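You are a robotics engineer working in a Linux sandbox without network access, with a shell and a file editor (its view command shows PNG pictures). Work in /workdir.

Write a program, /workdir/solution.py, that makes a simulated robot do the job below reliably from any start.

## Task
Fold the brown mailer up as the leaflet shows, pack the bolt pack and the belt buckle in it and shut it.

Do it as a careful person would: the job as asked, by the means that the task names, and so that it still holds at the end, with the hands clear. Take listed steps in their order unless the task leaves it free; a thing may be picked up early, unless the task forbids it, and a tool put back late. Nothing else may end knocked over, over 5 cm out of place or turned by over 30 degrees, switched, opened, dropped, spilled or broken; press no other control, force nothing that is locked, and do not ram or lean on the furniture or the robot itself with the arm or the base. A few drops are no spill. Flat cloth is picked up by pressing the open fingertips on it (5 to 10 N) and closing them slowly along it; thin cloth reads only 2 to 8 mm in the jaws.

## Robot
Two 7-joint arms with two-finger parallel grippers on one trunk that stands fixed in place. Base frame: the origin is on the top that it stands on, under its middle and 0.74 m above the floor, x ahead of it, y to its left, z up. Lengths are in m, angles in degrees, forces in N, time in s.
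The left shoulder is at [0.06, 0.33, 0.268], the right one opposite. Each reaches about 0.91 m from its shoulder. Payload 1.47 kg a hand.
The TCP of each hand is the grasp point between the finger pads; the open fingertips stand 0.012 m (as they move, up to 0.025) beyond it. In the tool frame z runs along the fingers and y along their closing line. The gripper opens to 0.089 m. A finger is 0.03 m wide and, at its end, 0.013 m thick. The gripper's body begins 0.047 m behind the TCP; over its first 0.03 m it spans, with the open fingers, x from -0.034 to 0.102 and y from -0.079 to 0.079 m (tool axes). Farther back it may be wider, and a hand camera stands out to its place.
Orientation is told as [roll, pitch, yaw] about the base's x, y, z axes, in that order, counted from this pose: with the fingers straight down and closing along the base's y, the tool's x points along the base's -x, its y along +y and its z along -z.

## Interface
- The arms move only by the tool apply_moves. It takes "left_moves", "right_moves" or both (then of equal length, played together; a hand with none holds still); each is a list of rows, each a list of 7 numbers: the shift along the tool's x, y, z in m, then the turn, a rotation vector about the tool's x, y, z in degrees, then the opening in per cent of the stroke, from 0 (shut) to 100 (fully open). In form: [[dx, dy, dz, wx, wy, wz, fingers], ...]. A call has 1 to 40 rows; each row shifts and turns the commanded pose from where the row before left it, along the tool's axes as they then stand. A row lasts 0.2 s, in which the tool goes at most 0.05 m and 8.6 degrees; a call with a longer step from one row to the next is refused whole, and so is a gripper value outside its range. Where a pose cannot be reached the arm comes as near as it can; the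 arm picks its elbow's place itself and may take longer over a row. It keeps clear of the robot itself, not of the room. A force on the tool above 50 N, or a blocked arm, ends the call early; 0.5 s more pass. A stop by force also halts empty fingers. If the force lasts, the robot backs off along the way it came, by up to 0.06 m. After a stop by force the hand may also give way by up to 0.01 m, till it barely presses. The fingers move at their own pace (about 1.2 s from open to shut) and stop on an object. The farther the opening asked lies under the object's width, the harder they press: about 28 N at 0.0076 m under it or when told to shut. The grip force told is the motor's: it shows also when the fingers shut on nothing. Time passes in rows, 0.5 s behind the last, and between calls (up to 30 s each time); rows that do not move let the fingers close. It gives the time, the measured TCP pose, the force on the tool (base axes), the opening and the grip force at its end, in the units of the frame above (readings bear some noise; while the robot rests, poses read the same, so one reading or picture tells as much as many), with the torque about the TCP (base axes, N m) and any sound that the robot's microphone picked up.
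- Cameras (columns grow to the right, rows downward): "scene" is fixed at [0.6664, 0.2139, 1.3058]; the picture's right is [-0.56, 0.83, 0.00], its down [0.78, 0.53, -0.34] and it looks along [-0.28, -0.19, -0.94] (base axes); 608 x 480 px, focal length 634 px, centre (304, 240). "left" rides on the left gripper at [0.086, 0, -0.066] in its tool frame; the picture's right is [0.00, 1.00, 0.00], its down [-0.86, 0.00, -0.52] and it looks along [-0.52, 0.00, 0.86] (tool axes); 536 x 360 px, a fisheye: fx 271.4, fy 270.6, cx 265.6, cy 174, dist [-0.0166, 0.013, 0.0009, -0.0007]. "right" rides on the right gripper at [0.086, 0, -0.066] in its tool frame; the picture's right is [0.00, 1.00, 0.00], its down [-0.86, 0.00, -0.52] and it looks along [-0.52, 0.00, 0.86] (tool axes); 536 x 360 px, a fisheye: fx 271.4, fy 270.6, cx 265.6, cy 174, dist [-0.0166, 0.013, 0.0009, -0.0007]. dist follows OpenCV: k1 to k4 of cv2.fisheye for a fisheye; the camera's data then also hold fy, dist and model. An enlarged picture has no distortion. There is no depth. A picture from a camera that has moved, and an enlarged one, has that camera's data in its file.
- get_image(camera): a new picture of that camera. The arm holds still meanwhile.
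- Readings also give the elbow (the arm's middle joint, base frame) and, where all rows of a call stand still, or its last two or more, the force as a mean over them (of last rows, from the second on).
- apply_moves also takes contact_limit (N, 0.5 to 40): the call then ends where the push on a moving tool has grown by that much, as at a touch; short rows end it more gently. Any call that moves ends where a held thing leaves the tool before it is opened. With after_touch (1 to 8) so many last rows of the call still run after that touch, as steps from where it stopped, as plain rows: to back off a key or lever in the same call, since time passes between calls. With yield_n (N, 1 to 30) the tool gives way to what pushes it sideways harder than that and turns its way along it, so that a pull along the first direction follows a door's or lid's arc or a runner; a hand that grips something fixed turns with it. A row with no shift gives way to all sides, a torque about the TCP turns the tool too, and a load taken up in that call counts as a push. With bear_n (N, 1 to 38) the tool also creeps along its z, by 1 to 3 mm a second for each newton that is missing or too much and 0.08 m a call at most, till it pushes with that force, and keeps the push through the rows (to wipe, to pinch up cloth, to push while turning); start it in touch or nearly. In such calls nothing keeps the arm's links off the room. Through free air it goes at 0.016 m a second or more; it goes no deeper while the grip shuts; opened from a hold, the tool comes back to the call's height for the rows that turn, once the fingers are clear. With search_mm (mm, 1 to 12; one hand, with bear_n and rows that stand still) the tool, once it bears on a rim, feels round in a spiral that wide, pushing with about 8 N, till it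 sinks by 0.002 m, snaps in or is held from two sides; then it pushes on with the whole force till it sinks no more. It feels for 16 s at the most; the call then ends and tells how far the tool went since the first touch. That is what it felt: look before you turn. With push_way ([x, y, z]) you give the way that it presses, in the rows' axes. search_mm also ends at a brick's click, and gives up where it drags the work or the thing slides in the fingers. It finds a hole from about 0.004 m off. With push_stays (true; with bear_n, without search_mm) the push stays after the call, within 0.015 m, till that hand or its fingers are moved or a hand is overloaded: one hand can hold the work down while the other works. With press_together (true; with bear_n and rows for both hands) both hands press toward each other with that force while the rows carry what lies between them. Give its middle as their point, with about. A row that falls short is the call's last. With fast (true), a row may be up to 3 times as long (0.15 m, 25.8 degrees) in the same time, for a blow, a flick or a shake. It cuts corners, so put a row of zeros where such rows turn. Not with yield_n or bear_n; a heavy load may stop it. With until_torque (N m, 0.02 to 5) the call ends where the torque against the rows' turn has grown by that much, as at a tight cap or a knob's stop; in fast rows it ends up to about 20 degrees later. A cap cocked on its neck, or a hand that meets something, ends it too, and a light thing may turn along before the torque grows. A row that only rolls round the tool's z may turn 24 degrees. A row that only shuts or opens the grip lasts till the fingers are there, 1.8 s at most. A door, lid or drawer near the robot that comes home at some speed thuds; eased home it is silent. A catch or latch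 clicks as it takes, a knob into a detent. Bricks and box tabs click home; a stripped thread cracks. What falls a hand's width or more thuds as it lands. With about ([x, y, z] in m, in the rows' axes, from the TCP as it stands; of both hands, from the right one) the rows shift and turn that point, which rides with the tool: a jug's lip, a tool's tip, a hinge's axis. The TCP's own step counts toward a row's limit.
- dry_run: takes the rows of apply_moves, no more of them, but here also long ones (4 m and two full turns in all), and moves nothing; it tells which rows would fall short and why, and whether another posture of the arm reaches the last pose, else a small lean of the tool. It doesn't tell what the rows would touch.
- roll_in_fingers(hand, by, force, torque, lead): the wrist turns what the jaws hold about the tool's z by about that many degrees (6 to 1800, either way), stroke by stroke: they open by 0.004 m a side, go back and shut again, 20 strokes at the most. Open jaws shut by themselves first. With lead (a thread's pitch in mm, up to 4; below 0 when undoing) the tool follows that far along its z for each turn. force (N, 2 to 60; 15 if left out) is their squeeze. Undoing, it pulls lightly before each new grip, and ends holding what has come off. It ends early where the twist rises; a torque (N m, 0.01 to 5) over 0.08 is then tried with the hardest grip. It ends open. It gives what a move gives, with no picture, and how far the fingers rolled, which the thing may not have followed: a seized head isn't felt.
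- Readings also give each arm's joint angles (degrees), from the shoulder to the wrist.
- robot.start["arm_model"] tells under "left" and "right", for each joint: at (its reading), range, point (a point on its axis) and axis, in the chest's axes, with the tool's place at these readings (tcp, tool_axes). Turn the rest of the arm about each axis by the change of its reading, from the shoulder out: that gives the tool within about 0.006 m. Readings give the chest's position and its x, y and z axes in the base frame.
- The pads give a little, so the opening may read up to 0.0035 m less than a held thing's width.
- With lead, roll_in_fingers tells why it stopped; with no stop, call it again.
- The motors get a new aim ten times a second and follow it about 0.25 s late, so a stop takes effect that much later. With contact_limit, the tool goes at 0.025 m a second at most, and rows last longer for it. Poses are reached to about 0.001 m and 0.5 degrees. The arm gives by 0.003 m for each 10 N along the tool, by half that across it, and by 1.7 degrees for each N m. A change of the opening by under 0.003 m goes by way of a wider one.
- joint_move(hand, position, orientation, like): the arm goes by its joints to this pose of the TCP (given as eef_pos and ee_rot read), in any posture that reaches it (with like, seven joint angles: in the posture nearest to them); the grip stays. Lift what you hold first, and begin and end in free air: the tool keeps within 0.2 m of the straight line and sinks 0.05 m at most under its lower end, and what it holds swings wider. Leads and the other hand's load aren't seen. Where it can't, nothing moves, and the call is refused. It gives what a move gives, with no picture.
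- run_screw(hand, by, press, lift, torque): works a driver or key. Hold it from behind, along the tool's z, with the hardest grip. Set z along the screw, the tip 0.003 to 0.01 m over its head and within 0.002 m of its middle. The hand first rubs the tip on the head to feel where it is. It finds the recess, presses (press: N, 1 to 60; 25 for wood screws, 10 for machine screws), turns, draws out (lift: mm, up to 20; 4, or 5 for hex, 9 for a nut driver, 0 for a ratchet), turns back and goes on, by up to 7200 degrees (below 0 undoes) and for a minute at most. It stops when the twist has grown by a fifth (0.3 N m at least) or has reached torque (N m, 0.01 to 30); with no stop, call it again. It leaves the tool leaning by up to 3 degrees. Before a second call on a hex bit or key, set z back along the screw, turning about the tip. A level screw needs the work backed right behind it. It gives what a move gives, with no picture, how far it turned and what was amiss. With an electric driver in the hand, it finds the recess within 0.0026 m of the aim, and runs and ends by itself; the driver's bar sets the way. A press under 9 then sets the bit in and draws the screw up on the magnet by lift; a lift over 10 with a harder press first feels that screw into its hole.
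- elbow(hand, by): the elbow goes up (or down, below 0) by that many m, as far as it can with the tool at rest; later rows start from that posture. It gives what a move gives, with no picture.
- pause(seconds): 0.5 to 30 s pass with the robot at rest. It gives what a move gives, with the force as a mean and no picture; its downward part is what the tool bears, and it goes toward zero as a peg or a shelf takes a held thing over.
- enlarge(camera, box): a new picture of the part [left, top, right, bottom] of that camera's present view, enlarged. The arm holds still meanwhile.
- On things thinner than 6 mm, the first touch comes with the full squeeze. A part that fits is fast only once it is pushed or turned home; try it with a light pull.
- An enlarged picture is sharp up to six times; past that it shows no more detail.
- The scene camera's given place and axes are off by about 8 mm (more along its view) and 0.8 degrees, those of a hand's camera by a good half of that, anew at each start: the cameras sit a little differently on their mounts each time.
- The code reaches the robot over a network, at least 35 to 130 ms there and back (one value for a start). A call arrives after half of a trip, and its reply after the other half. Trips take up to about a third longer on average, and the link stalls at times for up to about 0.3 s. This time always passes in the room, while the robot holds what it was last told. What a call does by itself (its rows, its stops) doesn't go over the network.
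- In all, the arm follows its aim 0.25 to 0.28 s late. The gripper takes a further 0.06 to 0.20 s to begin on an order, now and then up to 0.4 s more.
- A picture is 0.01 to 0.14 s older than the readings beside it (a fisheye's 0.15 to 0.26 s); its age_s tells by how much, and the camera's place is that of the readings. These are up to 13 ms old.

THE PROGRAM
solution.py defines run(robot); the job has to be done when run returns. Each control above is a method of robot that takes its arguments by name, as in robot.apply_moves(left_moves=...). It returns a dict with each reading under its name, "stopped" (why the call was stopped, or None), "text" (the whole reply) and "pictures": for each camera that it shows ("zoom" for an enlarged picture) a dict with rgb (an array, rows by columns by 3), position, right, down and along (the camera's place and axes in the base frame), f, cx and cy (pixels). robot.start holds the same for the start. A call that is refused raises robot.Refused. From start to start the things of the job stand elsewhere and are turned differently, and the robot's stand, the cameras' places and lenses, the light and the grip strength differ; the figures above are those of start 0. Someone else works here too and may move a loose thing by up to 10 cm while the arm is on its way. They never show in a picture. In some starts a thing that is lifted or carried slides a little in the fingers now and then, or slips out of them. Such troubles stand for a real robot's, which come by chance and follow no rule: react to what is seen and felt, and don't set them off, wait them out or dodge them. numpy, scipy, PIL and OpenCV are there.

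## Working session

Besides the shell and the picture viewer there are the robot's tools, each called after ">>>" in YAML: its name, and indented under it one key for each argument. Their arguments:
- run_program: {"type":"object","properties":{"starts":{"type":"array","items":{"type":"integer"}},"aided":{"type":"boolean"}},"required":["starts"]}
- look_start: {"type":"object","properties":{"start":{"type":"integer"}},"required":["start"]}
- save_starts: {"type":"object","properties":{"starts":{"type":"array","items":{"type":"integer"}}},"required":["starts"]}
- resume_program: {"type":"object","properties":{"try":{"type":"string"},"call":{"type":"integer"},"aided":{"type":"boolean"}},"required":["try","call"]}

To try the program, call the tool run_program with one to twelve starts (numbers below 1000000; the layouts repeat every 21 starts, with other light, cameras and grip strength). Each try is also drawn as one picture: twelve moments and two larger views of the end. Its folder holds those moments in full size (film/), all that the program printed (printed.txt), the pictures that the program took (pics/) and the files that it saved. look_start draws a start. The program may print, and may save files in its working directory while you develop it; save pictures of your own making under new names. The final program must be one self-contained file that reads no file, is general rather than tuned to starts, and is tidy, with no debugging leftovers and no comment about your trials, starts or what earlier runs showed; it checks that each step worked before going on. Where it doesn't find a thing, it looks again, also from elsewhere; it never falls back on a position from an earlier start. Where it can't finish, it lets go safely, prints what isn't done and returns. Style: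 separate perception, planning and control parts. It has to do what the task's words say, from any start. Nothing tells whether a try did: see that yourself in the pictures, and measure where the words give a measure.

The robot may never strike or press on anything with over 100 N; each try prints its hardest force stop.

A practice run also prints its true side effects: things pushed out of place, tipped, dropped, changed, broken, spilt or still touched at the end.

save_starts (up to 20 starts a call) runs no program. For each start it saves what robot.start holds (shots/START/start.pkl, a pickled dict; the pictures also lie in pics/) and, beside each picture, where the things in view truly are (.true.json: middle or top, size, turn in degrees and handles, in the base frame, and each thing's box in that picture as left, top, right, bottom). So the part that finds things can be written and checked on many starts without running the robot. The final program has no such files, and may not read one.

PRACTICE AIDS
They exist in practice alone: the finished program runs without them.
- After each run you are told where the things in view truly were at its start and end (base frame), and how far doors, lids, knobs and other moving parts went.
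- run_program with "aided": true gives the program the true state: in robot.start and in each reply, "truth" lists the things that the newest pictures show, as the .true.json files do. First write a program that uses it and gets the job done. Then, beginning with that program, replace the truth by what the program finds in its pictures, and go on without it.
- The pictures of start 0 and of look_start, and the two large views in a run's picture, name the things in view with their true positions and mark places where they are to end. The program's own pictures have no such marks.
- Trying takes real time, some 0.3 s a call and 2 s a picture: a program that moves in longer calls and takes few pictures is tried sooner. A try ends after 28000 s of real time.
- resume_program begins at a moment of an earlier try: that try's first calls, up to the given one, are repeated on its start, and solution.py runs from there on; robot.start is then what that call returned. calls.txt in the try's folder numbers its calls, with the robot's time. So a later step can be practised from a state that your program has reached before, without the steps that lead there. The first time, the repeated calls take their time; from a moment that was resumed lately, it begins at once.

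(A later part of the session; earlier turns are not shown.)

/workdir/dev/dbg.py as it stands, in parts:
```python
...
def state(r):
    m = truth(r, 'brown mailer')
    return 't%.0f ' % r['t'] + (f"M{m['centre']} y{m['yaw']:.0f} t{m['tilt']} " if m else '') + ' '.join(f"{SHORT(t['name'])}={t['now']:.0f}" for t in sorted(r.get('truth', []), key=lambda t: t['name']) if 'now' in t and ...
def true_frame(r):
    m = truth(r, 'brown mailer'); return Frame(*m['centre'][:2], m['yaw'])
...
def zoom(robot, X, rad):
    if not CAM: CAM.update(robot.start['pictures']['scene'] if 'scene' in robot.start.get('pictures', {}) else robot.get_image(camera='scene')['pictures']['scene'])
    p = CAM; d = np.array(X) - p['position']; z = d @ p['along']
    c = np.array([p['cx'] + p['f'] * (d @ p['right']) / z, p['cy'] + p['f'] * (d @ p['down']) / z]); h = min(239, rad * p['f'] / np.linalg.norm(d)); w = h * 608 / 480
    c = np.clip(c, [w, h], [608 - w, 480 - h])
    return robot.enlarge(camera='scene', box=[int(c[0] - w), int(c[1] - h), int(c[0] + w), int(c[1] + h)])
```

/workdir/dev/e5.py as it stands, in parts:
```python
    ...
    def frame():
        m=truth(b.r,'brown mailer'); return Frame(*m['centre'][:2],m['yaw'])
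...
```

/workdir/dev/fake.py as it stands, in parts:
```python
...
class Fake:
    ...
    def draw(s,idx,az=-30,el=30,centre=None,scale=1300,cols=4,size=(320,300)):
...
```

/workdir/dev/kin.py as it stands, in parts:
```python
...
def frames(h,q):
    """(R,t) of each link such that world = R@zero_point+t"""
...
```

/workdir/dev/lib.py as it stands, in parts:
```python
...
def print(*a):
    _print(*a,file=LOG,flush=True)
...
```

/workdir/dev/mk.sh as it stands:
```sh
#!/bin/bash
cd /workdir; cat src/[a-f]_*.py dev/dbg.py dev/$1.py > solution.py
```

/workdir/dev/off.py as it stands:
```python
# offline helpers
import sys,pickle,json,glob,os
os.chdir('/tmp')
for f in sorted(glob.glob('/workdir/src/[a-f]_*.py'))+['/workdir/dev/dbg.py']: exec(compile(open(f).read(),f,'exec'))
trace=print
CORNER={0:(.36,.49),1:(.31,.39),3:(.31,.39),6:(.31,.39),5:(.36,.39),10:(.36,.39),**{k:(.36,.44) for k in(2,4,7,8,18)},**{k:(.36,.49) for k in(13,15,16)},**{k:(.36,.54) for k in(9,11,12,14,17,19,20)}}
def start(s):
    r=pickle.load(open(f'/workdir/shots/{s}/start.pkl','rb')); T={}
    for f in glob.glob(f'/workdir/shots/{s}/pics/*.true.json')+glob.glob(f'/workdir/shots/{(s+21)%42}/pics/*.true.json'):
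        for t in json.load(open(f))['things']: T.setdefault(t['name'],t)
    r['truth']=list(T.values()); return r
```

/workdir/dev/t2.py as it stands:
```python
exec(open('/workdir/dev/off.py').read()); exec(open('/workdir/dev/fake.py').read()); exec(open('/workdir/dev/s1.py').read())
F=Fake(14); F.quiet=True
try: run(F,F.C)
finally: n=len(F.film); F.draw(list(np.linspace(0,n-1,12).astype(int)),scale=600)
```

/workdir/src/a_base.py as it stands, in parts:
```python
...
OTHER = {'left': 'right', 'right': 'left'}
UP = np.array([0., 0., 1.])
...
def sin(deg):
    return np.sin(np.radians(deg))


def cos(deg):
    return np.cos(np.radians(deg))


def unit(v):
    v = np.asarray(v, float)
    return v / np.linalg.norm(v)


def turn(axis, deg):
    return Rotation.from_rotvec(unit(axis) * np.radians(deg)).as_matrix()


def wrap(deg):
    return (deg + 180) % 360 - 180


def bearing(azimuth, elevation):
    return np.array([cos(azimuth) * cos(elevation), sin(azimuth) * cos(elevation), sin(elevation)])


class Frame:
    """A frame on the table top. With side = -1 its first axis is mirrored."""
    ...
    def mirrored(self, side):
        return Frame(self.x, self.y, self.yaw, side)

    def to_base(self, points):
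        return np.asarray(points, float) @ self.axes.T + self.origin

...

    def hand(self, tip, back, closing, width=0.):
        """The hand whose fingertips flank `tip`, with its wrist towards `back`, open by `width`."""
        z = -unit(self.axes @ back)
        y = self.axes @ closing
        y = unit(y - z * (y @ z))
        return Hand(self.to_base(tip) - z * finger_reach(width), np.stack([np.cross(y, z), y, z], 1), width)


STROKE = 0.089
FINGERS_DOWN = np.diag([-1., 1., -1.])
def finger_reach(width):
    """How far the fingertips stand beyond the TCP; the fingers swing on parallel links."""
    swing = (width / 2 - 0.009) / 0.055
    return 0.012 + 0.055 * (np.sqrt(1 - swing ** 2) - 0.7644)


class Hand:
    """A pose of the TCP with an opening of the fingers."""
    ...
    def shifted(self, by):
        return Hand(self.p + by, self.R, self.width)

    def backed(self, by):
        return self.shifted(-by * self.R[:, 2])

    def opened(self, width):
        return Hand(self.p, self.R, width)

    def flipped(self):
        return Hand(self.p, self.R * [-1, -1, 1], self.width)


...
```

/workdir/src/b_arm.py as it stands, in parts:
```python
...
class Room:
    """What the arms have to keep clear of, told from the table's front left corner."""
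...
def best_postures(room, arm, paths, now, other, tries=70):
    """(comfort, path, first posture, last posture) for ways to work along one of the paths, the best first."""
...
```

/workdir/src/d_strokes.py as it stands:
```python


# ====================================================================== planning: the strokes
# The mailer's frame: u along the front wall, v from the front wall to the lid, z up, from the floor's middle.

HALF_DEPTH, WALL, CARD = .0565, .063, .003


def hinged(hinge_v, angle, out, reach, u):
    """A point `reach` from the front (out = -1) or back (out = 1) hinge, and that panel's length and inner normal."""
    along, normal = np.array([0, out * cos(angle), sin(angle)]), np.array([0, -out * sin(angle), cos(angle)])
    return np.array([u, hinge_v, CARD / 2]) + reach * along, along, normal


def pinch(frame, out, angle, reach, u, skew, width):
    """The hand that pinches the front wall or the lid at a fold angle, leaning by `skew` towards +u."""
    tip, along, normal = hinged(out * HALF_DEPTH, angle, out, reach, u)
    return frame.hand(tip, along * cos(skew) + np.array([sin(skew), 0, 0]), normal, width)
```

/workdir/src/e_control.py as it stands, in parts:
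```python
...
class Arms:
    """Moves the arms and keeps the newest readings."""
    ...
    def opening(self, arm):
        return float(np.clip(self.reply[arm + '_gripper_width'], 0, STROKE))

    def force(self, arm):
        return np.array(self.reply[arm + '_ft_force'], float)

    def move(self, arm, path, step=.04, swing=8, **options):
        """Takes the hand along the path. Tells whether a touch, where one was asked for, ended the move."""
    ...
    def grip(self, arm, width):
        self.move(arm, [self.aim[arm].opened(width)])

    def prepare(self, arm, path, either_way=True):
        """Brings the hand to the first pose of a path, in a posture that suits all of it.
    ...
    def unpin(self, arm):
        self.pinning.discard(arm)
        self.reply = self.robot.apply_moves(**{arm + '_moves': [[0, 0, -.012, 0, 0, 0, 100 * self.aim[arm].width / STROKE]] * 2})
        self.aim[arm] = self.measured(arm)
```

```bash
cd /workdir && cat > dev/t3.py <<'E'
exec(open('/workdir/dev/off.py').read())
import time
for C in ((.36,.39),(.31,.39)):
  room=Room(*C)
  for yaw in (285,300,315):
    for sk in (75,90,100):
      row=[]
      for y in (-.15,-.1,-.05,0,.05,.1):
        M=Frame(C[0]-.085,y,yaw)
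        P=lambda a,w=0.: pinch(M,1,a,.125,.108,sk,w)
        w=[P(0).backed(.05),P(0)]+[P(a) for a in range(10,134,10)]+[P(80),P(80).backed(.05)]
        b=best_postures(room,'right',[w,[h.flipped() for h in w]],np.array([80,-20,-50,127,-17,65,-140.]),None,40)
        pin=[M.hand((.0,-.005,.003+z),bearing(-90,68),(1,0,0),0) for z in (.1,0)]
        c=best_postures(room,'left',[pin,[h.flipped() for h in pin]],np.array([80,-20,-50,127,-17,65,-140.]),None,40) if sk==90 else []
        row.append(('%3d'%(1000*b[0][0]) if b else '  -')+'/'+('%3d'%(1000*c[0][0]) if c else '  -'))
      print(C[0],yaw,sk,' '.join(row))
E
time python dev/t3.py
```

```text
0.36 285 75  40/  -  40/  -  40/  -  40/  -  40/  -  40/  -
0.36 285 90  20/ 40  20/ 40  20/ 40  20/ 40  20/ 40  20/ 39
0.36 285 100  -8/  -  -8/  -  -8/  -  -8/  -  -8/  -  -8/  -
0.36 300 75   -/  -   -/  -  16/  -   -/  -   -/  -   -/  -
0.36 300 90  32/ 40  32/ 40  32/ 40  32/ 40  32/ 40  32/ 40
0.36 300 100  25/  -  25/  -  25/  -  25/  -  25/  -  25/  -
0.36 315 75   -/  -   -/  -   -/  -   -/  -   -/  -   -/  -
0.36 315 90  31/ 40  32/ 40  30/ 40   -/ 40   -/ 39   -/ 40
0.36 315 100  40/  -  40/  -  40/  -  40/  -  40/  -  40/  -
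0.31 285 75  40/  -  40/  -  40/  -  39/  -  36/  -  39/  -
0.31 285 90  20/ 40  20/ 40  20/ 38  20/ 23  20/ 23  20/ 28
0.31 285 100  -8/  -  -8/  -  -8/  -  -8/  -  -8/  -  -8/  -
0.31 300 75  40/  -  40/  -  40/  -  40/  -  40/  -  40/  -
0.31 300 90  32/ 40  32/ 40  32/ 40  32/ 36  32/ 28  32/ 26
0.31 300 100  25/  -  25/  -  25/  -  25/  -  25/  -  25/  -
0.31 315 75   -/  -   -/  -   -/  -   -/  -   -/  -   -/  -
0.31 315 90  40/ 40  40/ 40  40/ 40  40/ 40  40/ 40  40/ 40
0.31 315 100  40/  -  40/  -  40/  -  40/  -  40/  -  40/  -
real	0m11.942s
user	0m11.750s
sys	0m0.160s
```

```bash
cd /workdir
cat > dev/s1.py <<'E'
def obstacles(room, M, walls=False, lid=False):
    room.work = [(M, ((-.145, -.11, -1), (.145, .11, .07)))] * walls + [(M, ((-.14, .04, -1), (.14, .15, .23)))] * lid
def drag(A, arm, M, dx):
    w = [M.hand((0, -.02, z), UP, (1, 0, 0), STROKE) for z in (.12, .008)]
    w = A.prepare(arm, w + [w[1].shifted((dx, 0, 0))])
    A.move(arm, w[:2]); A.move(arm, [w[1].shifted((0, 0, -.012))], contact_limit=2.)
    h = A.aim[arm].shifted((0, 0, -.0015)); A.move(arm, [h]); trace('press', h.p, A.force(arm))
    A.move(arm, [h.shifted((dx, 0, 0))], step=.008); trace('drag', dx, A.force(arm), state(A.reply))
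    A.move(arm, [A.aim[arm].shifted((0, 0, .1))])
def front(A):
    M = true_frame(A.reply); arm = 'right' if M.yaw < 100 else 'left'; u = .06 if M.yaw < 90 else -.06
    for k in range(4):
        M = true_frame(A.reply); dx = A.room.front + .018 - M.to_base((u, -HALF_DEPTH - .036, 0))[0]
        if dx < .004: break
        drag(A, arm, M, dx)
    sk = (35 if arm == 'left' else -35) - (M.yaw - 90)
    P = lambda a, w=0.: pinch(M, -1, a, .036, u, sk, w)
    w = [P(0, .03).backed(.06).shifted((0, 0, .1)), P(0, .03).backed(.06), P(0, .03), P(0)] + [P(a) for a in range(10, 131, 10)] + [P(a) for a in range(120, 79, -10)]
    w += [P(80, .03), P(80, .03).backed(.09)]
    w = A.prepare(arm, w); A.move(arm, w[:2]); A.move(arm, w[2:3], step=.015); trace('at', state(A.reply), A.force(arm)); A.grip(arm, 0); trace('grip', A.opening(arm), A.force(arm), state(A.reply))
    for a, b in ((4, 7), (7, 13), (13, 17), (17, 22)):
        A.move(arm, w[a:b], swing=5.1); trace('fold', A.opening(arm), A.force(arm), state(A.reply))
    A.grip(arm, .03); A.move(arm, w[-1:]); trace('free', state(A.reply))
    return arm
def park(A, arm):
    s = 1 if arm == 'left' else -1
    A.prepare(arm, [Frame(0, 0, 0).hand((.45, s * .36, .25), UP, (0, 1, 0), A.aim[arm].width)])
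def carry(A, arm, frames, lean=75):
    M = true_frame(A.reply); obstacles(A.room, M, True)
    P = lambda F, w=0.: pinch(F, -1, lean, .027, 0, 0, w)
    w = [P(M, .05).backed(.09), P(M, .05), P(M)] + [P(F) for F in frames] + [P(frames[-1], .04), P(frames[-1], .04).backed(.09)]
    w = A.prepare(arm, w); A.grip(arm, .05); A.move(arm, w[:2], step=.02); A.grip(arm, 0); trace('grip', A.opening(arm), A.force(arm), state(A.reply))
    A.move(arm, w[3:-2], step=.02, swing=5); trace('carried', A.force(arm), state(A.reply)); A.grip(arm, .04); A.move(arm, w[-1:]); trace('free', state(A.reply))
def slide(M, goal, bulge):
    return [Frame(M.x + (goal.x - M.x) * f + bulge[0] * sin(180 * f), M.y + (goal.y - M.y) * f + bulge[1] * sin(180 * f), M.yaw + wrap(goal.yaw - M.yaw) * f) for f in np.linspace(0, 1, 15)[1:]]
def back(A):
    M = true_frame(A.reply); obstacles(A.room, M, True)
    w = [M.hand((-.02, -.005, .003 + z), bearing(-90, 68), (1, 0, 0), 0) for z in (.14, .004)]
    pin = A.prepare('left', w); A.move('left', pin[:1]); A.grip('left', 0); A.move('left', pin); A.pin('left', 12); trace('pin', A.force('left'))
    P = lambda a, w=0.: pinch(M, 1, a, .125, .108, 90, w)
    w = [P(0, .03).backed(.05).shifted((0, 0, .12)), P(0, .03).backed(.05), P(0, .03), P(0)] + [P(a) for a in range(10, 131, 10)] + [P(a) for a in range(120, 79, -10)]
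    w += [P(80, .03), P(80, .03).backed(.06)]; arm = 'right'
    w = A.prepare(arm, w)
    A.move(arm, w[:2]); A.move(arm, w[2:3], step=.015); trace('at', state(A.reply), A.force(arm)); A.grip(arm, 0); trace('grip', A.opening(arm), A.force(arm), state(A.reply))
    for a, b in ((4, 7), (7, 11), (11, 14), (14, 17), (17, 22)):
        A.move(arm, w[a:b], swing=5.1); trace('fold', A.opening(arm), A.force(arm), state(A.reply))
        if b == 14: A.unpin('left'); A.move('left', [pin[1].backed(.08), pin[1].backed(.08).shifted(M.axes @ (-.2, 0, .03))])
    A.grip(arm, .03); A.move(arm, w[-1:]); trace('free', state(A.reply))
def run(robot, corner=(.36, .54)):
    A = Arms(robot, Room(*corner))
    park(A, 'left'); arm = front(A)
    carry(A, 'right', slide(true_frame(A.reply), Frame(A.room.front - .085, -.02, -60), (.05, -.04))); park(A, 'right')
    back(A)
E
time python dev/t2.py 2>&1 | cut -c1-170 | tail -40
```

```text
prepare left [-81. -41.  60. 126.  35.  80. 145.] 0.040 1
prepare right [ 46.  -1.  20. 135.   0.  46. -96.] 0.040 1
press [0.2349 0.0555 0.0135] [ 0.0193 -0.0066  7.6199]
drag 0.05500544306680277 [-4.9682  0.0522  7.719 ] t7 M[0.266, 0.062, 0.002] y71 t0 
prepare right [  40.    3.   20.  130.   -2.   47. -100.] 0.040 1
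press [0.2849 0.0556 0.0135] [ 0.0275 -0.0094  7.6996]
drag 0.005163268708862745 [-4.9755  0.0395  7.7342] t12 M[0.27, 0.062, 0.002] y71 t0 
prepare right [-14.  84.  59.  72.  16.  93. -27.] 0.022 2
at t19 M[0.27, 0.062, 0.002] y71 t0  [-0.0081  0.0057 -0.    ]
grip 0.003287094379628556 [-0.0425  0.0235  0.0058] t20 M[0.27, 0.062, 0.002] y71 t0 
fold 0.003296099496203303 [ 0.354  -0.1539  1.2641] t21 M[0.269, 0.062, 0.002] y71 t0 fw=29
fold 0.0033119130775705464 [ 0.7962 -0.1224  2.0435] t24 M[0.27, 0.062, 0.002] y71 t0 fw=90
fold 0.003321086883219882 [ 1.2639 -0.3355  2.427 ] t26 M[0.27, 0.062, 0.002] y71 t0 fw=130 lfe=-1 rfe=-1
fold 0.003321900808869154 [ 0.3498 -0.0453  0.7316] t29 M[0.27, 0.062, 0.002] y71 t0 fw=80
free t31 M[0.269, 0.062, 0.002] y71 t0 fw=64
prepare right [ -22.   93.  106.  113.  -72.  100. -157.] 0.026 2
grip 0.0033259514567087387 [ 0.3518 -0.1152  0.2431] t38 M[0.269, 0.062, 0.002] y71 t0 fw=75
carried [ 0.005   0.048  -0.0143] t44 M[0.274, -0.02, 0.003] y-60 t0 fw=74
free t46 M[0.274, -0.02, 0.002] y-60 t0 fw=64
prepare right [-72.  89. 130. 119. -67. 124.  54.] 0.040 1
prepare left [ 10. -15.  60. 138. -11.  54. 105.] 0.040 1
pin [-1.6902 -0.9627 14.6561]
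prepare right [-22.  60.  32.  88.  47.  93. 135.] 0.032 2
at t59 M[0.274, -0.02, 0.002] y-60 t0 fw=64 [-0.0041  0.0071 -0.    ]
grip 0.0032913108597386206 [0.017  0.1024 0.2324] t60 M[0.274, -0.02, 0.002] y-60 t0 fw=64
fold 0.003256738242499977 [ 0.9448  0.1147 -2.2544] t62 M[0.274, -0.019, 0.002] y-60 t0 bw=29 fw=64
fold 0.003255672376778319 [ 1.1669  0.3736 -3.652 ] t64 M[0.274, -0.019, 0.002] y-60 t0 bw=70 fw=64
fold 0.009407829859001625 [24.2697  0.2649  2.9517] t66 M[0.27, -0.022, 0.003] y-63 t1 bw=78 fw=64 l=20 rlw=12
fold 0.003127906202016087 [ -1.7003 -15.3509  28.9419] t70 M[0.251, -0.036, 0.002] y-56 t0 bw=110 fw=64 l=21 rlw=4
fold 0.0028194296967636386 [ 0.0045 -0.0047 -0.0233] t73 M[0.262, -0.032, 0.005] y-56 t2 bw=66 fw=64 l=11 rlw=3
free t75 M[0.254, -0.04, 0.002] y-62 t0 bw=50 fw=64 l=7 rlw=2
real	0m17.890s
user	0m17.602s
sys	0m0.361s
```

```bash
cd /workdir && cat > dev/t2.py <<'E'
exec(open('/workdir/dev/off.py').read()); exec(open('/workdir/dev/fake.py').read()); exec(open('/workdir/dev/s1.py').read())
F=Fake(14,pose=(.275,-.02,-60),ang={'fw':130},joints={'left':[-81,-41,60,126,35,80,145],'right':[-72,89,130,119,-67,124,54]})
try: back(Arms(F,Room(*F.C)))
finally: n=len(F.film); F.draw(list(range(n-12,n-4)),scale=600,az=-60,el=20)
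E
time python dev/t2.py 2>&1 | cut -c1-170 | grep '|'
```

```text
t4 M[0.275, -0.02, 0.002] y-60 t0 fw=64 |  
t5 M[0.275, -0.02, 0.002] y-60 t0 fw=64 |  
t6 M[0.275, -0.02, 0.002] y-60 t0 fw=64 | l.f+1:f=1 l.pad+1:f=1 l.f-1:f=1 l.pad-1:f=1 
t8 M[0.275, -0.02, 0.002] y-60 t0 fw=64 | l.f+1:f=2 l.pad+1:f=2 l.f-1:f=2 l.pad-1:f=2 
t12 M[0.275, -0.02, 0.002] y-60 t0 fw=64 | l.f+1:f=2 l.pad+1:f=2 l.f-1:f=2 l.pad-1:f=2 
t13 M[0.275, -0.02, 0.002] y-60 t0 fw=64 | l.f+1:f=2 l.pad+1:f=2 l.f-1:f=2 l.pad-1:f=2 
t14 M[0.275, -0.02, 0.002] y-60 t0 fw=64 | l.f+1:f=2 l.pad+1:f=2 l.f-1:f=2 l.pad-1:f=2 r.pad+1:rlw=12 r.pad-1:rlw=12 
t16 M[0.275, -0.02, 0.002] y-60 t0 bw=29 fw=64 l=1 | l.f+1:f=3 l.pad+1:f=3 l.f-1:f=3 l.pad-1:f=2 r.pad+1:rlw=20 r.pad-1:rlw=25 
t18 M[0.275, -0.02, 0.002] y-60 t0 bw=69 fw=64 | l.f+1:f=2 l.pad+1:f=2 l.f-1:f=2 l.pad-1:f=2 r.pad+1:rlw=24 r.pad-1:rlw=28 
t20 M[0.271, -0.023, 0.003] y-63 t1 bw=78 fw=64 l=20 rlw=12 | l.f+1:f=17 l.pad+1:f=4 l.f-1:f=10 l.pad-1:f=10 r.pad+1:rlw=19 r.pad-1:rlw=32 l.cam:l=25 
t21 M[0.265, -0.008, 0.005] y-73 t1 bw=78 fw=64 l=21 rlw=-13 row=2 | l.f+1:f=16 l.f-1:f=7 l.pad-1:f=8 l.cam:l=25 r.pad+1:rlw=18 r.pad-1:rlw=23 l.pad+1:f=8 
t23 M[0.256, -0.027, 0.003] y-62 t0 bw=79 fw=64 l=20 rlw=-2 | r.pad+1:rlw=22 r.pad-1:rlw=24 l.cam:l=8 
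t24 M[0.251, -0.037, 0.002] y-56 t0 bw=109 fw=64 l=23 rlw=4 | r.pad+1:rlw=19 r.pad-1:rlw=29 r.f-1:rlw=5 
t27 M[0.263, -0.033, 0.005] y-56 t3 bw=65 fw=64 l=12 rlw=3 | r.pad+1:rlw=28 r.pad-1:rlw=26 
t28 M[0.255, -0.038, 0.002] y-60 t0 bw=59 fw=64 l=9 rlw=3 | r.pad+1:rlw=13 r.pad-1:rlw=18 
t29 M[0.255, -0.041, 0.002] y-62 t0 bw=50 fw=64 l=8 rlw=2 | r.pad-1:rlw=1 
real	0m7.282s
user	0m7.372s
sys	0m0.116s
```

View /workdir/pics/a.png

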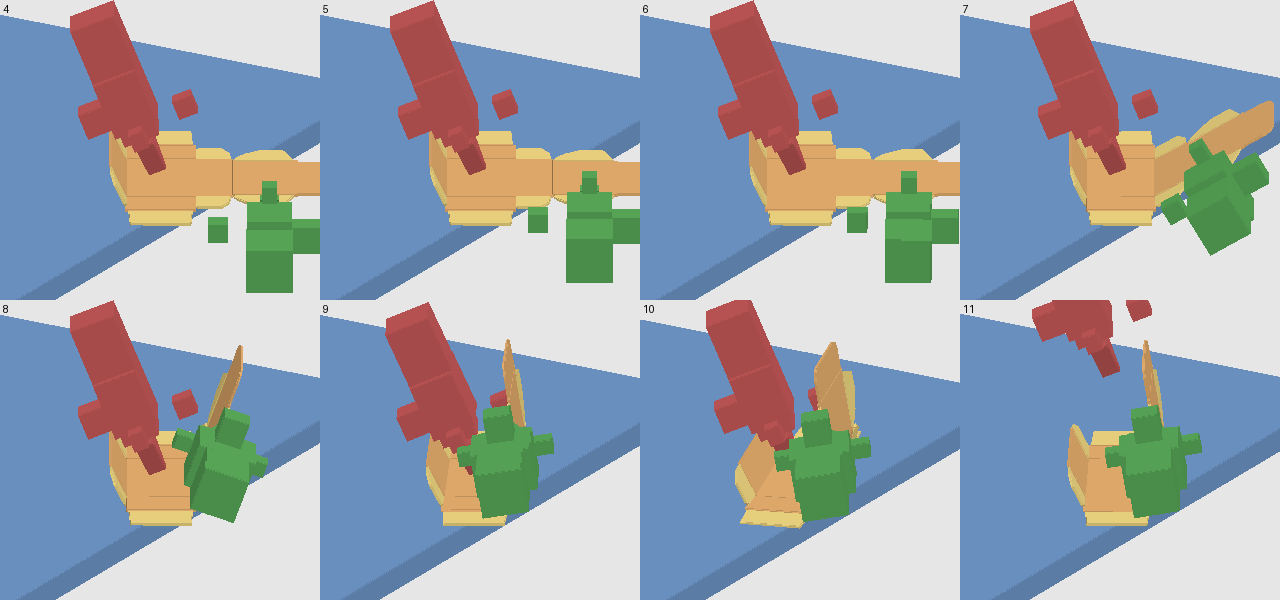

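```bash
cd /workdir && python - <<'E'
import re
p='src/a_base.py'; s=open(p).read()
a=s.index('    def hand(self'); b=s.index('STROKE = ')
s=s[:a]+'''    def hand(self, tip, back, camera, width=0.):
        """The hand whose fingertips flank `tip`, with its wrist towards `back` and its camera towards `camera`."""
        z = -unit(self.axes @ back)
        y = unit(np.cross(z, self.axes @ camera))
        return Hand(self.to_base(tip) - z * finger_reach(width), np.stack([np.cross(y, z), y, z], 1), width)


'''+s[b:]
open(p,'w').write(s)
p='src/d_strokes.py'; s=open(p).read()
s=s.replace("    return frame.hand(tip, along * cos(skew) + np.array([sin(skew), 0, 0]), normal, width)","    return frame.hand(tip, along * cos(skew) + U * sin(skew), along * sin(skew) - U * cos(skew), width)")
s=s.replace("HALF_DEPTH, WALL, CARD = .0565, .063, .003","HALF_DEPTH, WALL, CARD = .0565, .063, .003\nU, V = np.array([1., 0., 0.]), np.array([0., 1., 0.])")
open(p,'w').write(s)
p='dev/s1.py'; s=open(p).read()
s=s.replace("M.hand((0, -.02, z), UP, (1, 0, 0), STROKE)","M.hand((0, -.02, z), UP, V, STROKE)").replace("UP, (0, 1, 0), A.aim","UP, U, A.aim")
a=s.index('def back(A)')
s=s[:a]+'''def back(A, side=1):
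    M = true_frame(A.reply).mirrored(side); obstacles(A.room, M, True); arm = 'right' if side > 0 else 'left'; oth = OTHER[arm]
    w = [M.hand((.01, -.01, .003 + z), bearing(-90, 70), V, 0) for z in (.14, .004)]
    pin = A.prepare(oth, w, False); A.grip(oth, 0); A.move(oth, pin); A.pin(oth, 15); trace('pin', A.force(oth))
    P = lambda a, w=0.: pinch(M, 1, a, .13, .108, 90, w)
    w = [P(0, .03).backed(.05).shifted((0, 0, .12)), P(0, .03).backed(.05), P(0, .03), P(0)] + [P(a) for a in range(10, 131, 10)] + [P(a) for a in range(120, 79, -10)]
    w += [P(80, .04), P(80, .04).backed(.06)]
    w = A.prepare(arm, w, False)
    A.move(arm, w[:2]); A.move(arm, w[2:3], step=.015); trace('at', state(A.reply), A.force(arm)); A.grip(arm, 0); trace('grip', A.opening(arm), A.force(arm), state(A.reply))
    for a, b in ((4, 7), (7, 12), (12, 14), (14, 17), (17, 22)):
        A.move(arm, w[a:b], swing=5.1); trace('fold', A.opening(arm), A.force(arm), state(A.reply))
        if b == 12: A.unpin(oth); A.move(oth, [pin[1].backed(.1), pin[1].backed(.1).shifted(M.axes @ (-.25, 0, .03))])
    A.grip(arm, .04); A.move(arm, w[-1:]); trace('free', state(A.reply))
def hold(A, side=1):
    M = true_frame(A.reply).mirrored(side); obstacles(A.room, M, True, True); oth = 'left' if side > 0 else 'right'
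    w = [M.hand((-.03, -.005, .003 + z), bearing(200, 58), -U, 0) for z in (.12, .004)]
    w = [M.hand((-.03, -.005, .003 + z), bearing(190, 60), U, 0) for z in (.12, .004)]
    pin = A.prepare(oth, w, False); A.grip(oth, 0); A.move(oth, pin); A.pin(oth, 15); trace('pin', A.force(oth), state(A.reply))
def ears(A, side=1):
    M = true_frame(A.reply).mirrored(side); obstacles(A.room, M, True, True); arm = 'right' if side > 0 else 'left'
    H = lambda u, v, z=.028: M.hand((u, v, z), bearing(0, 30), UP, 0)
    parts = []
    for o in (-1, 1):
        parts += [[H(.165, o * .115), H(.125, o * .115)], [H(.125, o * .06)], [H(.122, o * .04), H(.11, o * .028)], [H(.09, o * .028)], [H(.072, o * .037)], [H(.1, o * .03), H(.135, o * .03)],
                  [H(.135, o * .115), H(.08, o * .115), H(.08, o * .066)], [H(.08, o * .1), H(.165, o * .1)]]
    first = H(.19, -.115, .1)
    A.prepare(arm, [first] + sum(parts, []), False); A.grip(arm, 0)
    for w in parts:
        A.move(arm, w, step=.012); trace('ear', np.round(A.force(arm), 1), state(A.reply))
    A.move(arm, [H(.2, .1, .08)])
def run(robot, corner=(.36, .54)):
    A = Arms(robot, Room(*corner))
    park(A, 'left'); arm = front(A)
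    carry(A, 'right', slide(true_frame(A.reply), Frame(A.room.front - .085, -.04, -60), (.05, -.03))); park(A, 'right')
    back(A); hold(A); ears(A)
'''
open(p,'w').write(s)
E
cat > dev/t2.py <<'E'
exec(open('/workdir/dev/off.py').read()); exec(open('/workdir/dev/fake.py').read()); exec(open('/workdir/dev/s1.py').read())
F=Fake(14,pose=(.275,-.04,-60),ang={'fw':130},joints={'left':[-81,-41,60,126,35,80,145],'right':[-72,89,130,119,-67,124,54]})
trace=lambda *a:print(*a) if a[0]=='prepare' else None
try: A=Arms(F,Room(*F.C)); back(A); hold(A); ears(A)
finally: n=len(F.film); F.draw(list(range(n-17,n-1,2)),scale=800,az=-130,el=40)
E
time python dev/t2.py 2>&1 | sed 's/l\.[fp][a-z]*[+-]1:f=[0-9]* *//g' | cut -c1-170
```

```text
prepare left [-61.  -2. 132. 127. -22.  57. 113.] 0.040 1
t4 M[0.275, -0.04, 0.002] y-60 t0 fw=64 |  
t5 M[0.275, -0.04, 0.002] y-60 t0 fw=64 | 
t7 M[0.275, -0.04, 0.002] y-60 t0 fw=64 | 
prepare right [-37.  70.  51.  88.  30.  85. -36.] 0.015 1
t10 M[0.275, -0.04, 0.002] y-60 t0 fw=64 | 
t12 M[0.275, -0.04, 0.002] y-60 t0 fw=64 | 
t13 M[0.275, -0.04, 0.002] y-60 t0 fw=64 | r.pad+1:rlw=8 r.pad-1:rlw=8 
t14 M[0.275, -0.04, 0.002] y-60 t0 bw=29 fw=64 l=1 | r.pad+1:rlw=25 r.pad-1:rlw=24 r.f+1:rlw=1 
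t17 M[0.275, -0.04, 0.002] y-60 t0 bw=79 fw=64 | r.pad+1:rlw=28 r.pad-1:rlw=22 r.f+1:rlw=1 r.f-1:rlw=8 
t18 M[0.27, -0.041, 0.003] y-61 t1 bw=74 fw=64 l=5 | r.pad+1:rlw=17 r.pad-1:rlw=22 
t20 M[0.27, -0.041, 0.003] y-61 t1 bw=73 fw=64 l=5 | r.pad+1:rlw=22 r.pad-1:rlw=22 
t21 M[0.27, -0.042, 0.002] y-61 t0 bw=94 fw=64 l=5 | r.pad+1:rlw=18 r.pad-1:rlw=21 
t23 M[0.27, -0.042, 0.002] y-59 t0 bw=127 fw=64 l=3 | r.pad+1:rlw=18 r.pad-1:rlw=21 r.f+1:rlw=3 
t26 M[0.273, -0.041, 0.002] y-60 t0 bw=78 fw=64 l=1 | r.pad+1:rlw=21 r.pad-1:rlw=17 
t27 M[0.266, -0.044, 0.002] y-63 t0 bw=67 fw=64 | r.pad+1:rlw=7 r.pad-1:rlw=7 
t28 M[0.266, -0.045, 0.002] y-63 t0 bw=60 fw=64 |  
prepare left [  3. -51.  71. 159.  81.  35. -55.] 0.016 5
t34 M[0.266, -0.045, 0.002] y-63 t0 bw=58 fw=64 |  
t35 M[0.266, -0.045, 0.002] y-63 t0 bw=58 fw=64 | 
t36 M[0.266, -0.045, 0.002] y-63 t0 bw=58 fw=64 | 
prepare right [-119.   45.   88.  154.   -2.   72. -127.] 0.019 1
t39 M[0.266, -0.045, 0.002] y-63 t0 bw=58 fw=64 | 
t41 M[0.266, -0.045, 0.002] y-63 t0 bw=58 fw=64 | 
t43 M[0.266, -0.045, 0.002] y-63 t0 bw=59 fw=68 rfe=33 | r.f+1:rfe=6 l.knuckle:fw=6 
t44 M[0.266, -0.045, 0.002] y-63 t0 bw=59 fw=68 rfe=76 | l.knuckle:fw=5 r.f+1:rfe=3 
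t45 M[0.266, -0.045, 0.002] y-63 t0 bw=59 fw=67 rfe=103 | l.knuckle:fw=4 r.f+1:rfe=2 r.f-1:rfe=2 r.pad-1:rfe=0 
t46 M[0.266, -0.045, 0.002] y-63 t0 bw=58 fw=62 rfe=131 | l.knuckle:fw=2 r.f-1:rfe=3 
t48 M[0.266, -0.045, 0.002] y-63 t0 bw=58 fw=64 rfe=67 | r.f-1:rfe=2 r.f+1:rfe=1 
t52 M[0.272, -0.035, 0.002] y-57 t0 bw=60 fw=72 rfe=65 | r.f+1:rfe=5 l.knuckle:fw=10 r.f+1:fw=10 
t55 M[0.272, -0.035, 0.002] y-57 t0 bw=59 fw=70 rfe=65 | l.knuckle:fw=11 r.f+1:fw=7 
t59 M[0.272, -0.036, 0.002] y-58 t0 bw=59 fw=64 rfe=65 | l.knuckle:fw=8 
t61 M[0.272, -0.036, 0.002] y-58 t0 bw=82 fw=64 rbe=39 rfe=65 | r.f-1:rbe=7 l.knuckle:l=1 
t62 M[0.272, -0.036, 0.002] y-58 t0 bw=59 fw=64 rbe=26 rfe=65 | r.f-1:rbe=2 l.knuckle:l=1 r.pad+1:rbe=1 r.f+1:rbe=2 r.pad-1:rbe=1 
t63 M[0.272, -0.036, 0.002] y-58 t0 bw=59 fw=64 rbe=27 rfe=65 | 
t64 M[0.272, -0.036, 0.002] y-58 t0 bw=59 fw=64 rbe=27 rfe=65 | 
t66 M[0.272, -0.036, 0.002] y-58 t0 bw=59 fw=64 rbe=27 rfe=65 | 
t70 M[0.259, -0.037, 0.002] y-63 t0 bw=81 fw=65 l=-7 rbe=31 rfe=65 rlw=-6 | r.f-1:rbe=22 r.cam:rlw=3 l.knuckle:l=7 
t73 M[0.261, -0.036, 0.002] y-63 t0 bw=58 fw=64 rbe=27 rfe=65 | l.knuckle:l=4 r.cam:rlw=3 r.f-1:rbe=17 
t73 M[0.262, -0.036, 0.002] y-63 t0 bw=58 fw=64 rbe=27 rfe=65 | 
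real	0m15.444s
user	0m15.163s
sys	0m0.323s
```

```bash
cd /workdir && python - <<'E'
p='dev/s1.py'; s=open(p).read()
a=s.index('def carry(A')
s=s[:a]+'''def slide(M, goal, bulge):
    return [Frame(M.x + (goal.x - M.x) * f + bulge[0] * sin(180 * f), M.y + (goal.y - M.y) * f + bulge[1] * sin(180 * f), M.yaw + wrap(goal.yaw - M.yaw) * f) for f in np.linspace(0, 1, 15)[1:]]
def take(A, side, frames=(), lid=False):
    arm = 'left' if side > 0 else 'right'; M = true_frame(A.reply); obstacles(A.room, M, True, lid)
    def P(F, a, w=0.):
        tip, along, n = hinged(-HALF_DEPTH, a, -1, .024, -.05); return F.mirrored(side).hand(tip, along, -U, w)
    w = [P(M, 75, .05).backed(.09), P(M, 75, .05), P(M, 75), P(M, 90)] + [P(F, 90) for F in frames]
    w = A.prepare(arm, w + [w[-1].backed(.09)], False); A.grip(arm, .05); A.move(arm, w[:2], step=.02); A.grip(arm, 0); trace('grip', A.opening(arm), A.force(arm), state(A.reply))
    A.move(arm, w[3:-1], step=.02, swing=5); trace('carried', A.force(arm), state(A.reply))
def back(A, side=1):
    M = true_frame(A.reply).mirrored(side); obstacles(A.room, M, True); arm = 'right' if side > 0 else 'left'; oth = OTHER[arm]
    P = lambda a, w=0.: pinch(M, 1, a, .13, .108, 90, w)
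    w = [P(0, .03).backed(.05).shifted((0, 0, .12)), P(0, .03).backed(.05), P(0, .03), P(0)] + [P(a) for a in range(10, 131, 10)] + [P(a) for a in range(120, 79, -10)]
    w += [P(80, .04), P(80, .04).backed(.06)]
    w = A.prepare(arm, w, False); A.grip(arm, .03)
    A.move(arm, w[:2]); A.move(arm, w[2:3], step=.015); trace('at', state(A.reply), A.force(arm)); A.grip(arm, 0); trace('grip', A.opening(arm), A.force(arm), state(A.reply))
    for a, b in ((4, 5), (5, 7), (7, 12), (12, 14), (14, 17), (17, 22)):
        A.move(arm, w[a:b], swing=5.1); trace('fold', A.opening(arm), A.force(arm), A.force(oth), state(A.reply))
        if b == 12:
            A.grip(oth, .04); h = A.aim[oth].backed(.06); A.move(oth, [h, h.shifted(M.axes @ (-.17, 0, .03))])
    A.grip(arm, .04); A.move(arm, w[-1:]); trace('free', state(A.reply))
def ears(A, side=1):
    M = true_frame(A.reply).mirrored(side); obstacles(A.room, M, True, True); arm = 'right' if side > 0 else 'left'
    H = lambda u, v, z=.028: M.hand((u, v, z), bearing(0, 30), UP, 0)
    parts = [[H(.17, -.09), H(.125, -.09)], [H(.127, -.06)], [H(.122, -.037), H(.11, -.026)], [H(.09, -.019)], [H(.074, -.023)], [H(.1, -.02), H(.17, -.02)],
             [H(.19, .12), H(.125, .12)], [H(.125, .065)], [H(.122, .048), H(.11, .036)], [H(.092, .031)], [H(.074, .036)], [H(.1, .03), H(.18, .03)],
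             [H(.18, .15, .13), H(.11, .15, .13), H(.11, .055, .13)], [H(.11, .12, .13), H(.2, .12, .13)]]
    A.prepare(arm, [H(.2, -.09, .1)] + sum(parts, []), False); A.grip(arm, 0)
    for w in parts:
        A.move(arm, w, step=.012); trace('ear', np.round(A.force(arm), 1), state(A.reply))
def run(robot, corner=(.36, .54)):
    A = Arms(robot, Room(*corner))
    park(A, 'left'); arm = front(A); park(A, 'right')
    take(A, 1, slide(true_frame(A.reply), Frame(A.room.front - .08, -.02, -55), (.05, -.03)))
    back(A); take(A, 1, [Frame(A.room.front - .08, -.02, -55)], True); ears(A)
'''
open(p,'w').write(s)
E
cat > dev/t2.py <<'E'
exec(open('/workdir/dev/off.py').read()); exec(open('/workdir/dev/fake.py').read()); exec(open('/workdir/dev/s1.py').read())
F=Fake(14)
trace=lambda *a:print(*a) if a[0]=='prepare' else None
try: run(F)
finally: n=len(F.film); F.draw(list(range(n-17,n-1,2)),scale=800,az=-130,el=40)
E
time python dev/t2.py 2>&1 | sed 's/[lr]\.pad[+-]1:fw=[0-9]* *//g' | cut -c1-150 | tail -42
```

```text
prepare right [-40. -20.  31. 126.  11.  71. -14.] 0.040 1
prepare left [-19.  34.  75. 116. -25.  69. -40.] 0.040 1
t37 M[0.269, 0.062, 0.002] y71 t0 fw=64 |  
t38 M[0.269, 0.062, 0.002] y71 t0 fw=64 |  
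t40 M[0.269, 0.062, 0.002] y71 t0 fw=75 | l.f-1:fw=0 
t46 M[0.28, -0.02, 0.002] y-55 t0 fw=89 | l.f+1:fw=25 l.f-1:fw=32 
prepare right [-29.  77.  54.  78.  25.  88. -30.] 0.019 1
t49 M[0.28, -0.02, 0.002] y-55 t0 fw=89 | 
t50 M[0.28, -0.02, 0.002] y-55 t0 fw=89 | 
t52 M[0.28, -0.02, 0.002] y-55 t0 fw=89 | 
t53 M[0.28, -0.02, 0.002] y-55 t0 fw=89 | r.pad+1:rlw=7 r.pad-1:rlw=7 
t54 M[0.279, -0.02, 0.004] y-55 t2 bw=4 fw=92 l=4 | r.pad+1:rlw=23 r.pad-1:rlw=34 r.f+1:rlw=1 
t55 M[0.278, -0.02, 0.006] y-55 t4 bw=17 fw=95 l=8 | r.pad+1:rlw=23 r.pad-1:rlw=28 
t57 M[0.279, -0.02, 0.002] y-55 t0 bw=77 fw=90 l=3 | r.pad+1:rlw=24 r.pad-1:rlw=24 l.f+1:fw=35 
t59 M[0.272, -0.024, 0.003] y-56 t1 bw=69 fw=82 l=9 | r.pad+1:rlw=16 r.pad-1:rlw=15 
t60 M[0.271, -0.023, 0.004] y-57 t2 bw=67 fw=64 l=11 rlw=-2 | r.pad+1:rlw=17 r.pad-1:rlw=21 
t62 M[0.268, -0.026, 0.002] y-56 t0 bw=86 fw=64 l=13 rlw=-1 | r.pad+1:rlw=28 r.pad-1:rlw=26 r.f+1:rlw=2 r.f-1:rlw=5 
t63 M[0.265, -0.031, 0.002] y-52 t0 bw=118 fw=64 l=13 rlw=3 | r.pad+1:rlw=27 r.pad-1:rlw=21 
t66 M[0.272, -0.024, 0.006] y-54 t2 bw=72 fw=64 l=7 rlw=1 row=1 | r.pad+1:rlw=21 r.pad-1:rlw=21 
t67 M[0.265, -0.03, 0.002] y-58 t0 bw=62 fw=64 l=4 | r.pad+1:rlw=7 r.pad-1:rlw=7 
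t68 M[0.266, -0.031, 0.002] y-59 t0 bw=55 fw=64 l=3 | r.pad+1:rlw=1 
prepare left [ -22.   18.  106.  137.  -36.   61. -132.] 0.027 1
t70 M[0.266, -0.031, 0.002] y-59 t0 bw=54 fw=64 l=3 |  
t72 M[0.266, -0.031, 0.002] y-59 t0 bw=53 fw=64 l=3 |  
t73 M[0.266, -0.031, 0.002] y-59 t0 bw=53 fw=75 l=3 | 
t74 M[0.28, -0.02, 0.003] y-55 t1 bw=54 fw=89 l=3 | l.f+1:fw=24 
prepare right [ -94.   67.   81.  137.  -17.   75. -107.] 0.040 1
t76 M[0.28, -0.02, 0.003] y-55 t1 bw=54 fw=89 l=3 | 
t79 M[0.28, -0.02, 0.003] y-55 t1 bw=54 fw=89 l=3 | 
t80 M[0.28, -0.019, 0.003] y-55 t1 bw=54 fw=89 l=3 rfe=12 | l.f+1:fw=17 l.f-1:fw=18 r.f+1:rfe=3 
t81 M[0.28, -0.019, 0.003] y-55 t1 bw=54 fw=89 l=3 rfe=71 | r.f+1:rfe=4 
t82 M[0.279, -0.019, 0.003] y-55 t1 bw=54 fw=89 l=3 rfe=103 | r.f+1:rfe=3 r.pad+1:rfe=4 r.f-1:rfe=2 r.pad-1:rfe=1 
t83 M[0.279, -0.019, 0.003] y-55 t1 bw=54 fw=89 l=3 rfe=130 | r.f-1:rfe=6 
t85 M[0.28, -0.02, 0.003] y-55 t1 bw=53 fw=89 l=3 rfe=65 | r.f-1:rfe=3 r.f+1:rfe=0 
t90 M[0.28, -0.02, 0.002] y-55 t1 bw=53 fw=89 l=3 rfe=65 | 
t91 M[0.279, -0.02, 0.002] y-55 t0 bw=76 fw=89 l=4 rbe=22 rfe=65 | r.f-1:rbe=6 
t92 M[0.279, -0.019, 0.002] y-55 t0 bw=69 fw=89 l=3 rbe=72 rfe=65 | l.f+1:fw=32 r.f-1:rbe=4 
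t93 M[0.279, -0.019, 0.002] y-55 t0 bw=65 fw=89 l=4 rbe=99 rfe=65 | r.f-1:rbe=5 r.f+1:rbe=2 
t94 M[0.28, -0.019, 0.002] y-55 t0 bw=53 fw=89 l=4 rbe=123 rfe=65 | r.f+1:rbe=4 
t97 M[0.28, -0.019, 0.002] y-55 t0 bw=54 fw=89 l=3 rbe=61 rfe=65 | r.f+1:rbe=4 r.f-1:rbe=1 
t103 M[0.279, -0.02, 0.002] y-55 t0 bw=92 fw=89 l=9 rbe=61 rfe=65 rlw=3 | r.f-1:rlw=20 
t106 M[0.28, -0.019, 0.002] y-55 t0 bw=54 fw=90 l=3 rbe=61 rfe=65 | l.f+1:fw=30 l.f-1:fw=39 r.f-1:rlw=2 
real	0m32.225s
user	0m31.553s
sys	0m0.608s
```

```bash
cd /workdir && python - <<'E'
p='dev/s1.py'; s=open(p).read()
s=s.replace("""    P = lambda a, w=0.: pinch(M, 1, a, .13, .108, 90, w)
""","""    A.grip(oth, .04); A.move(oth, [A.aim[oth].backed(.07)])
    w = [M.hand((.01, -.01, .003 + z), bearing(-90, 70), V, 0) for z in (.12, .004)]
    pin = A.prepare(oth, w, False); A.grip(oth, 0); A.move(oth, pin); A.pin(oth, 15); trace('pin', A.force(oth))
    P = lambda a, w=0.: pinch(M, 1, a, .13, .108, 90, w)
""")
s=s.replace("A.grip(oth, .04); h = A.aim[oth].backed(.06); A.move(oth, [h, h.shifted(M.axes @ (-.17, 0, .03))])","A.unpin(oth); A.move(oth, [pin[1].backed(.1), pin[1].backed(.1).shifted(M.axes @ (-.22, 0, .03))])")
s=s.replace("[P(a) for a in range(10, 131, 10)] + [P(a) for a in range(120, 79, -10)]\n    w += [P(80, .04)","[P(a + 6 * (a == 130)) for a in range(10, 131, 10)] + [P(a) for a in range(120, 79, -10)]\n    w += [P(80, .04)")
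s=s.replace("back(A); take(A, 1, [Frame(A.room.front - .08, -.02, -55)], True); ears(A)","back(A); take(A, 1, [Frame(A.room.front - .08, -.02, -55)], True); ears(A); zoom(robot, (.28, -.02, .05), .15)")
s=s.replace("H(.11, .055, .13)]","H(.11, .065, .13)]")
open(p,'w').write(s)
E
sed -i 's/^try: run(F)/zoom=lambda *a:0\ntry: run(F)/' dev/t2.py; time python dev/t2.py 2>&1 | sed 's/[lr]\.pad[+-]1:fw=[0-9]* *//g;s/|.*//' | cut -c1-150 | tail -32 | head -16; dev/mk.sh s1
```

```text
t63 M[0.288, -0.014, 0.002] y-56 t0 fw=64 
t64 M[0.288, -0.014, 0.002] y-56 t0 bw=10 fw=64 
t65 M[0.288, -0.014, 0.002] y-56 t1 bw=30 fw=64 
t68 M[0.288, -0.014, 0.005] y-56 t3 bw=81 fw=64 l=-4 
t69 M[0.278, -0.02, 0.006] y-56 t4 bw=70 fw=65 l=5 rlw=-1 
t71 M[0.277, -0.023, 0.006] y-55 t4 bw=70 fw=64 l=5 
t72 M[0.274, -0.025, 0.006] y-55 t4 bw=90 fw=64 l=6 
t74 M[0.271, -0.027, 0.003] y-55 t1 bw=129 fw=64 lbe=-1 l=5 rbe=-1 
t77 M[0.281, -0.02, 0.007] y-54 t4 bw=74 fw=64 l=1 
t78 M[0.276, -0.026, 0.002] y-58 t0 bw=68 fw=64 
t79 M[0.276, -0.027, 0.002] y-59 t0 bw=61 fw=64 
prepare left [ -23.   20.  106.  138.  -38.   61. -132.] 0.029 3
t87 M[0.276, -0.027, 0.002] y-59 t0 bw=59 fw=64 
t88 M[0.276, -0.027, 0.002] y-59 t0 bw=59 fw=64 
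t90 M[0.276, -0.027, 0.002] y-59 t0 bw=59 fw=75 
t91 M[0.28, -0.02, 0.003] y-55 t1 bw=60 fw=89 
real	0m40.245s
user	0m39.405s
sys	0m0.666s
```

```bash
cd /workdir && python - <<'E'
p='dev/s1.py'; s=open(p).read()
s=s.replace("""    A.grip(oth, .04); A.move(oth, [A.aim[oth].backed(.07)])
""","""    leave(A, side)
""")
s=s.replace("def back(A, side=1):","""def leave(A, side):
    arm = 'left' if side > 0 else 'right'; M = true_frame(A.reply).mirrored(side); p = M.to_base((0, -HALF_DEPTH, CARD / 2)); h = A.aim[arm]
    R = turn(true_frame(A.reply).axes[:, 0], 17); h = Hand(p + R @ (h.p - p), R @ h.R, 0)
    A.move(arm, [h], swing=5); A.grip(arm, .04); A.move(arm, [h.opened(.04).backed(.07)]); trace('left', state(A.reply))
def back(A, side=1):""")
s=s.replace("for a in range(120, 79, -10)]\n    w += [P(80, .04), P(80, .04).backed(.06)]","for a in (120, 110, 100, 85, 73)]\n    w += [P(73, .04), P(73, .04).backed(.06)]")
open(p,'w').write(s)
E
dev/mk.sh s1
```

```text
(no output)
```

>>> run_program:
  starts: [14]
  aided: true

```text
start 14: the program ran to its end; ended at 163 s after 90 calls; force stops 0; side effects: kit box front is still touched; picture: runs/019_start14/film.png
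truly, at the start (base frame, m): brown mailer middle [0.216, 0.062, 0.002], turned 71.0 degrees; bolt pack middle [0.129, -0.211, 0.009], turned -74.0 degrees; brown mailer inside top [0.213, 0.063, 0.003], turned 71.0 degrees; belt buckle middle [0.263, 0.376, 0.011], turned 87.0 degrees; brown mailer front wall middle [0.299, 0.033, 0.002], turned to 0.0 degrees (shut 90.0, open 0.0); brown mailer left front ear middle [0.261, -0.075, 0.002], turned to -0.0 degrees (shut 90.0, open 0.0); brown mailer right front ear middle [0.336, 0.142, 0.002], turned to -0.0 degrees (shut 90.0, open 0.0); brown mailer left outer wall middle [0.175, -0.056, 0.002], turned to -0.0 degrees (shut 90.0, open 0.0); brown mailer left wall top middle [0.164, -0.089, 0.002], turned to 0.0 degrees (shut 90.0, open 0.0); brown mailer left inner wall middle [0.153, -0.122, 0.002], turned to 0.0 degrees (shut 90.0, open 0.0); brown mailer right outer wall middle [0.257, 0.18, 0.002], turned to -0.0 degrees (shut 90.0, open 0.0); brown mailer right inner wall middle [0.28, 0.245, 0.002], turned to 0.0 degrees (shut 90.0, open 0.0); brown mailer right wall top middle [0.269, 0.213, 0.002], turned to 0.0 degrees (shut 90.0, open 0.0); brown mailer back wall middle [0.133, 0.091, 0.002], turned to -0.0 degrees (shut 90.0, open 0.0); brown mailer left back ear middle [0.097, -0.018, 0.002], turned to 0.0 degrees (shut 90.0, open 0.0); brown mailer right back ear middle [0.172, 0.199, 0.002], turned to 0.0 degrees (shut 90.0, open 0.0)
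truly, at the end (base frame, m): brown mailer middle [0.28, -0.021, 0.003], turned -55.0 degrees; bolt pack middle [0.129, -0.211, 0.009], turned -74.0 degrees; brown mailer inside top [0.283, -0.018, 0.004], turned -55.0 degrees; belt buckle middle [0.263, 0.376, 0.011], turned 87.0 degrees; brown mailer front wall middle [0.234, -0.053, 0.036], turned to 88.3 degrees (shut 90.0, open 0.0); brown mailer left front ear middle [0.168, 0.041, 0.035], turned to 0.0 degrees (shut 90.0, open 0.0); brown mailer left outer wall middle [0.208, 0.082, 0.003], turned to 0.1 degrees (shut 90.0, open 0.0); brown mailer right lid wing middle [0.432, -0.043, 0.106], turned to 1.5 degrees (shut 90.0, open 0.0); brown mailer left wall top middle [0.189, 0.11, 0.003], turned to -0.0 degrees (shut 90.0, open 0.0); brown mailer back wall middle [0.339, 0.02, 0.029], turned to 62.6 degrees (shut 90.0, open 0.0); brown mailer left back ear middle [0.272, 0.114, 0.028], turned to 0.1 degrees (shut 90.0, open 0.0); brown mailer right front ear middle [0.309, -0.121, 0.035], turned to 68.3 degrees (shut 90.0, open 0.0); brown mailer left inner wall middle [0.169, 0.138, 0.003], turned to -0.0 degrees (shut 90.0, open 0.0); brown mailer right back ear middle [0.379, -0.074, 0.039], turned to 65.5 degrees (shut 90.0, open 0.0); brown mailer lid middle [0.372, 0.044, 0.105], turned to 1.1 degrees (shut 90.0, open 0.0); brown mailer left lid wing middle [0.312, 0.13, 0.105], turned to 0.2 degrees (shut 90.0, open 0.0)
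truly, parts that move: brown mailer front wall turns from 90 (shut) to 0 (open) degrees: 0 at the start, 0 to 129.8 on the way, 88.3 at the end; brown mailer left front ear turns from 90 (shut) to 0 (open) degrees: -0 at the start, -0 to -0 on the way, 0 at the end; brown mailer right front ear turns from 90 (shut) to 0 (open) degrees: -0 at the start, -0 to 134.5 on the way, 68.3 at the end; brown mailer left outer wall turns from 90 (shut) to 0 (open) degrees: -0 at the start, -0 to 0.3 on the way, 0.1 at the end; brown mailer left wall top turns from 90 (shut) to 0 (open) degrees: 0 at the start, 0 to 0 on the way, -0 at the end; brown mailer left inner wall turns from 90 (shut) to 0 (open) degrees: 0 at the start, 0 to 0 on the way, -0 at the end; brown mailer right outer wall turns from 90 (shut) to 0 (open) degrees: -0 at the start, -0.5 to 0.8 on the way, -0.5 at the end; brown mailer right inner wall turns from 90 (shut) to 0 (open) degrees: 0 at the start, 0 to 0 on the way, 0 at the end
```

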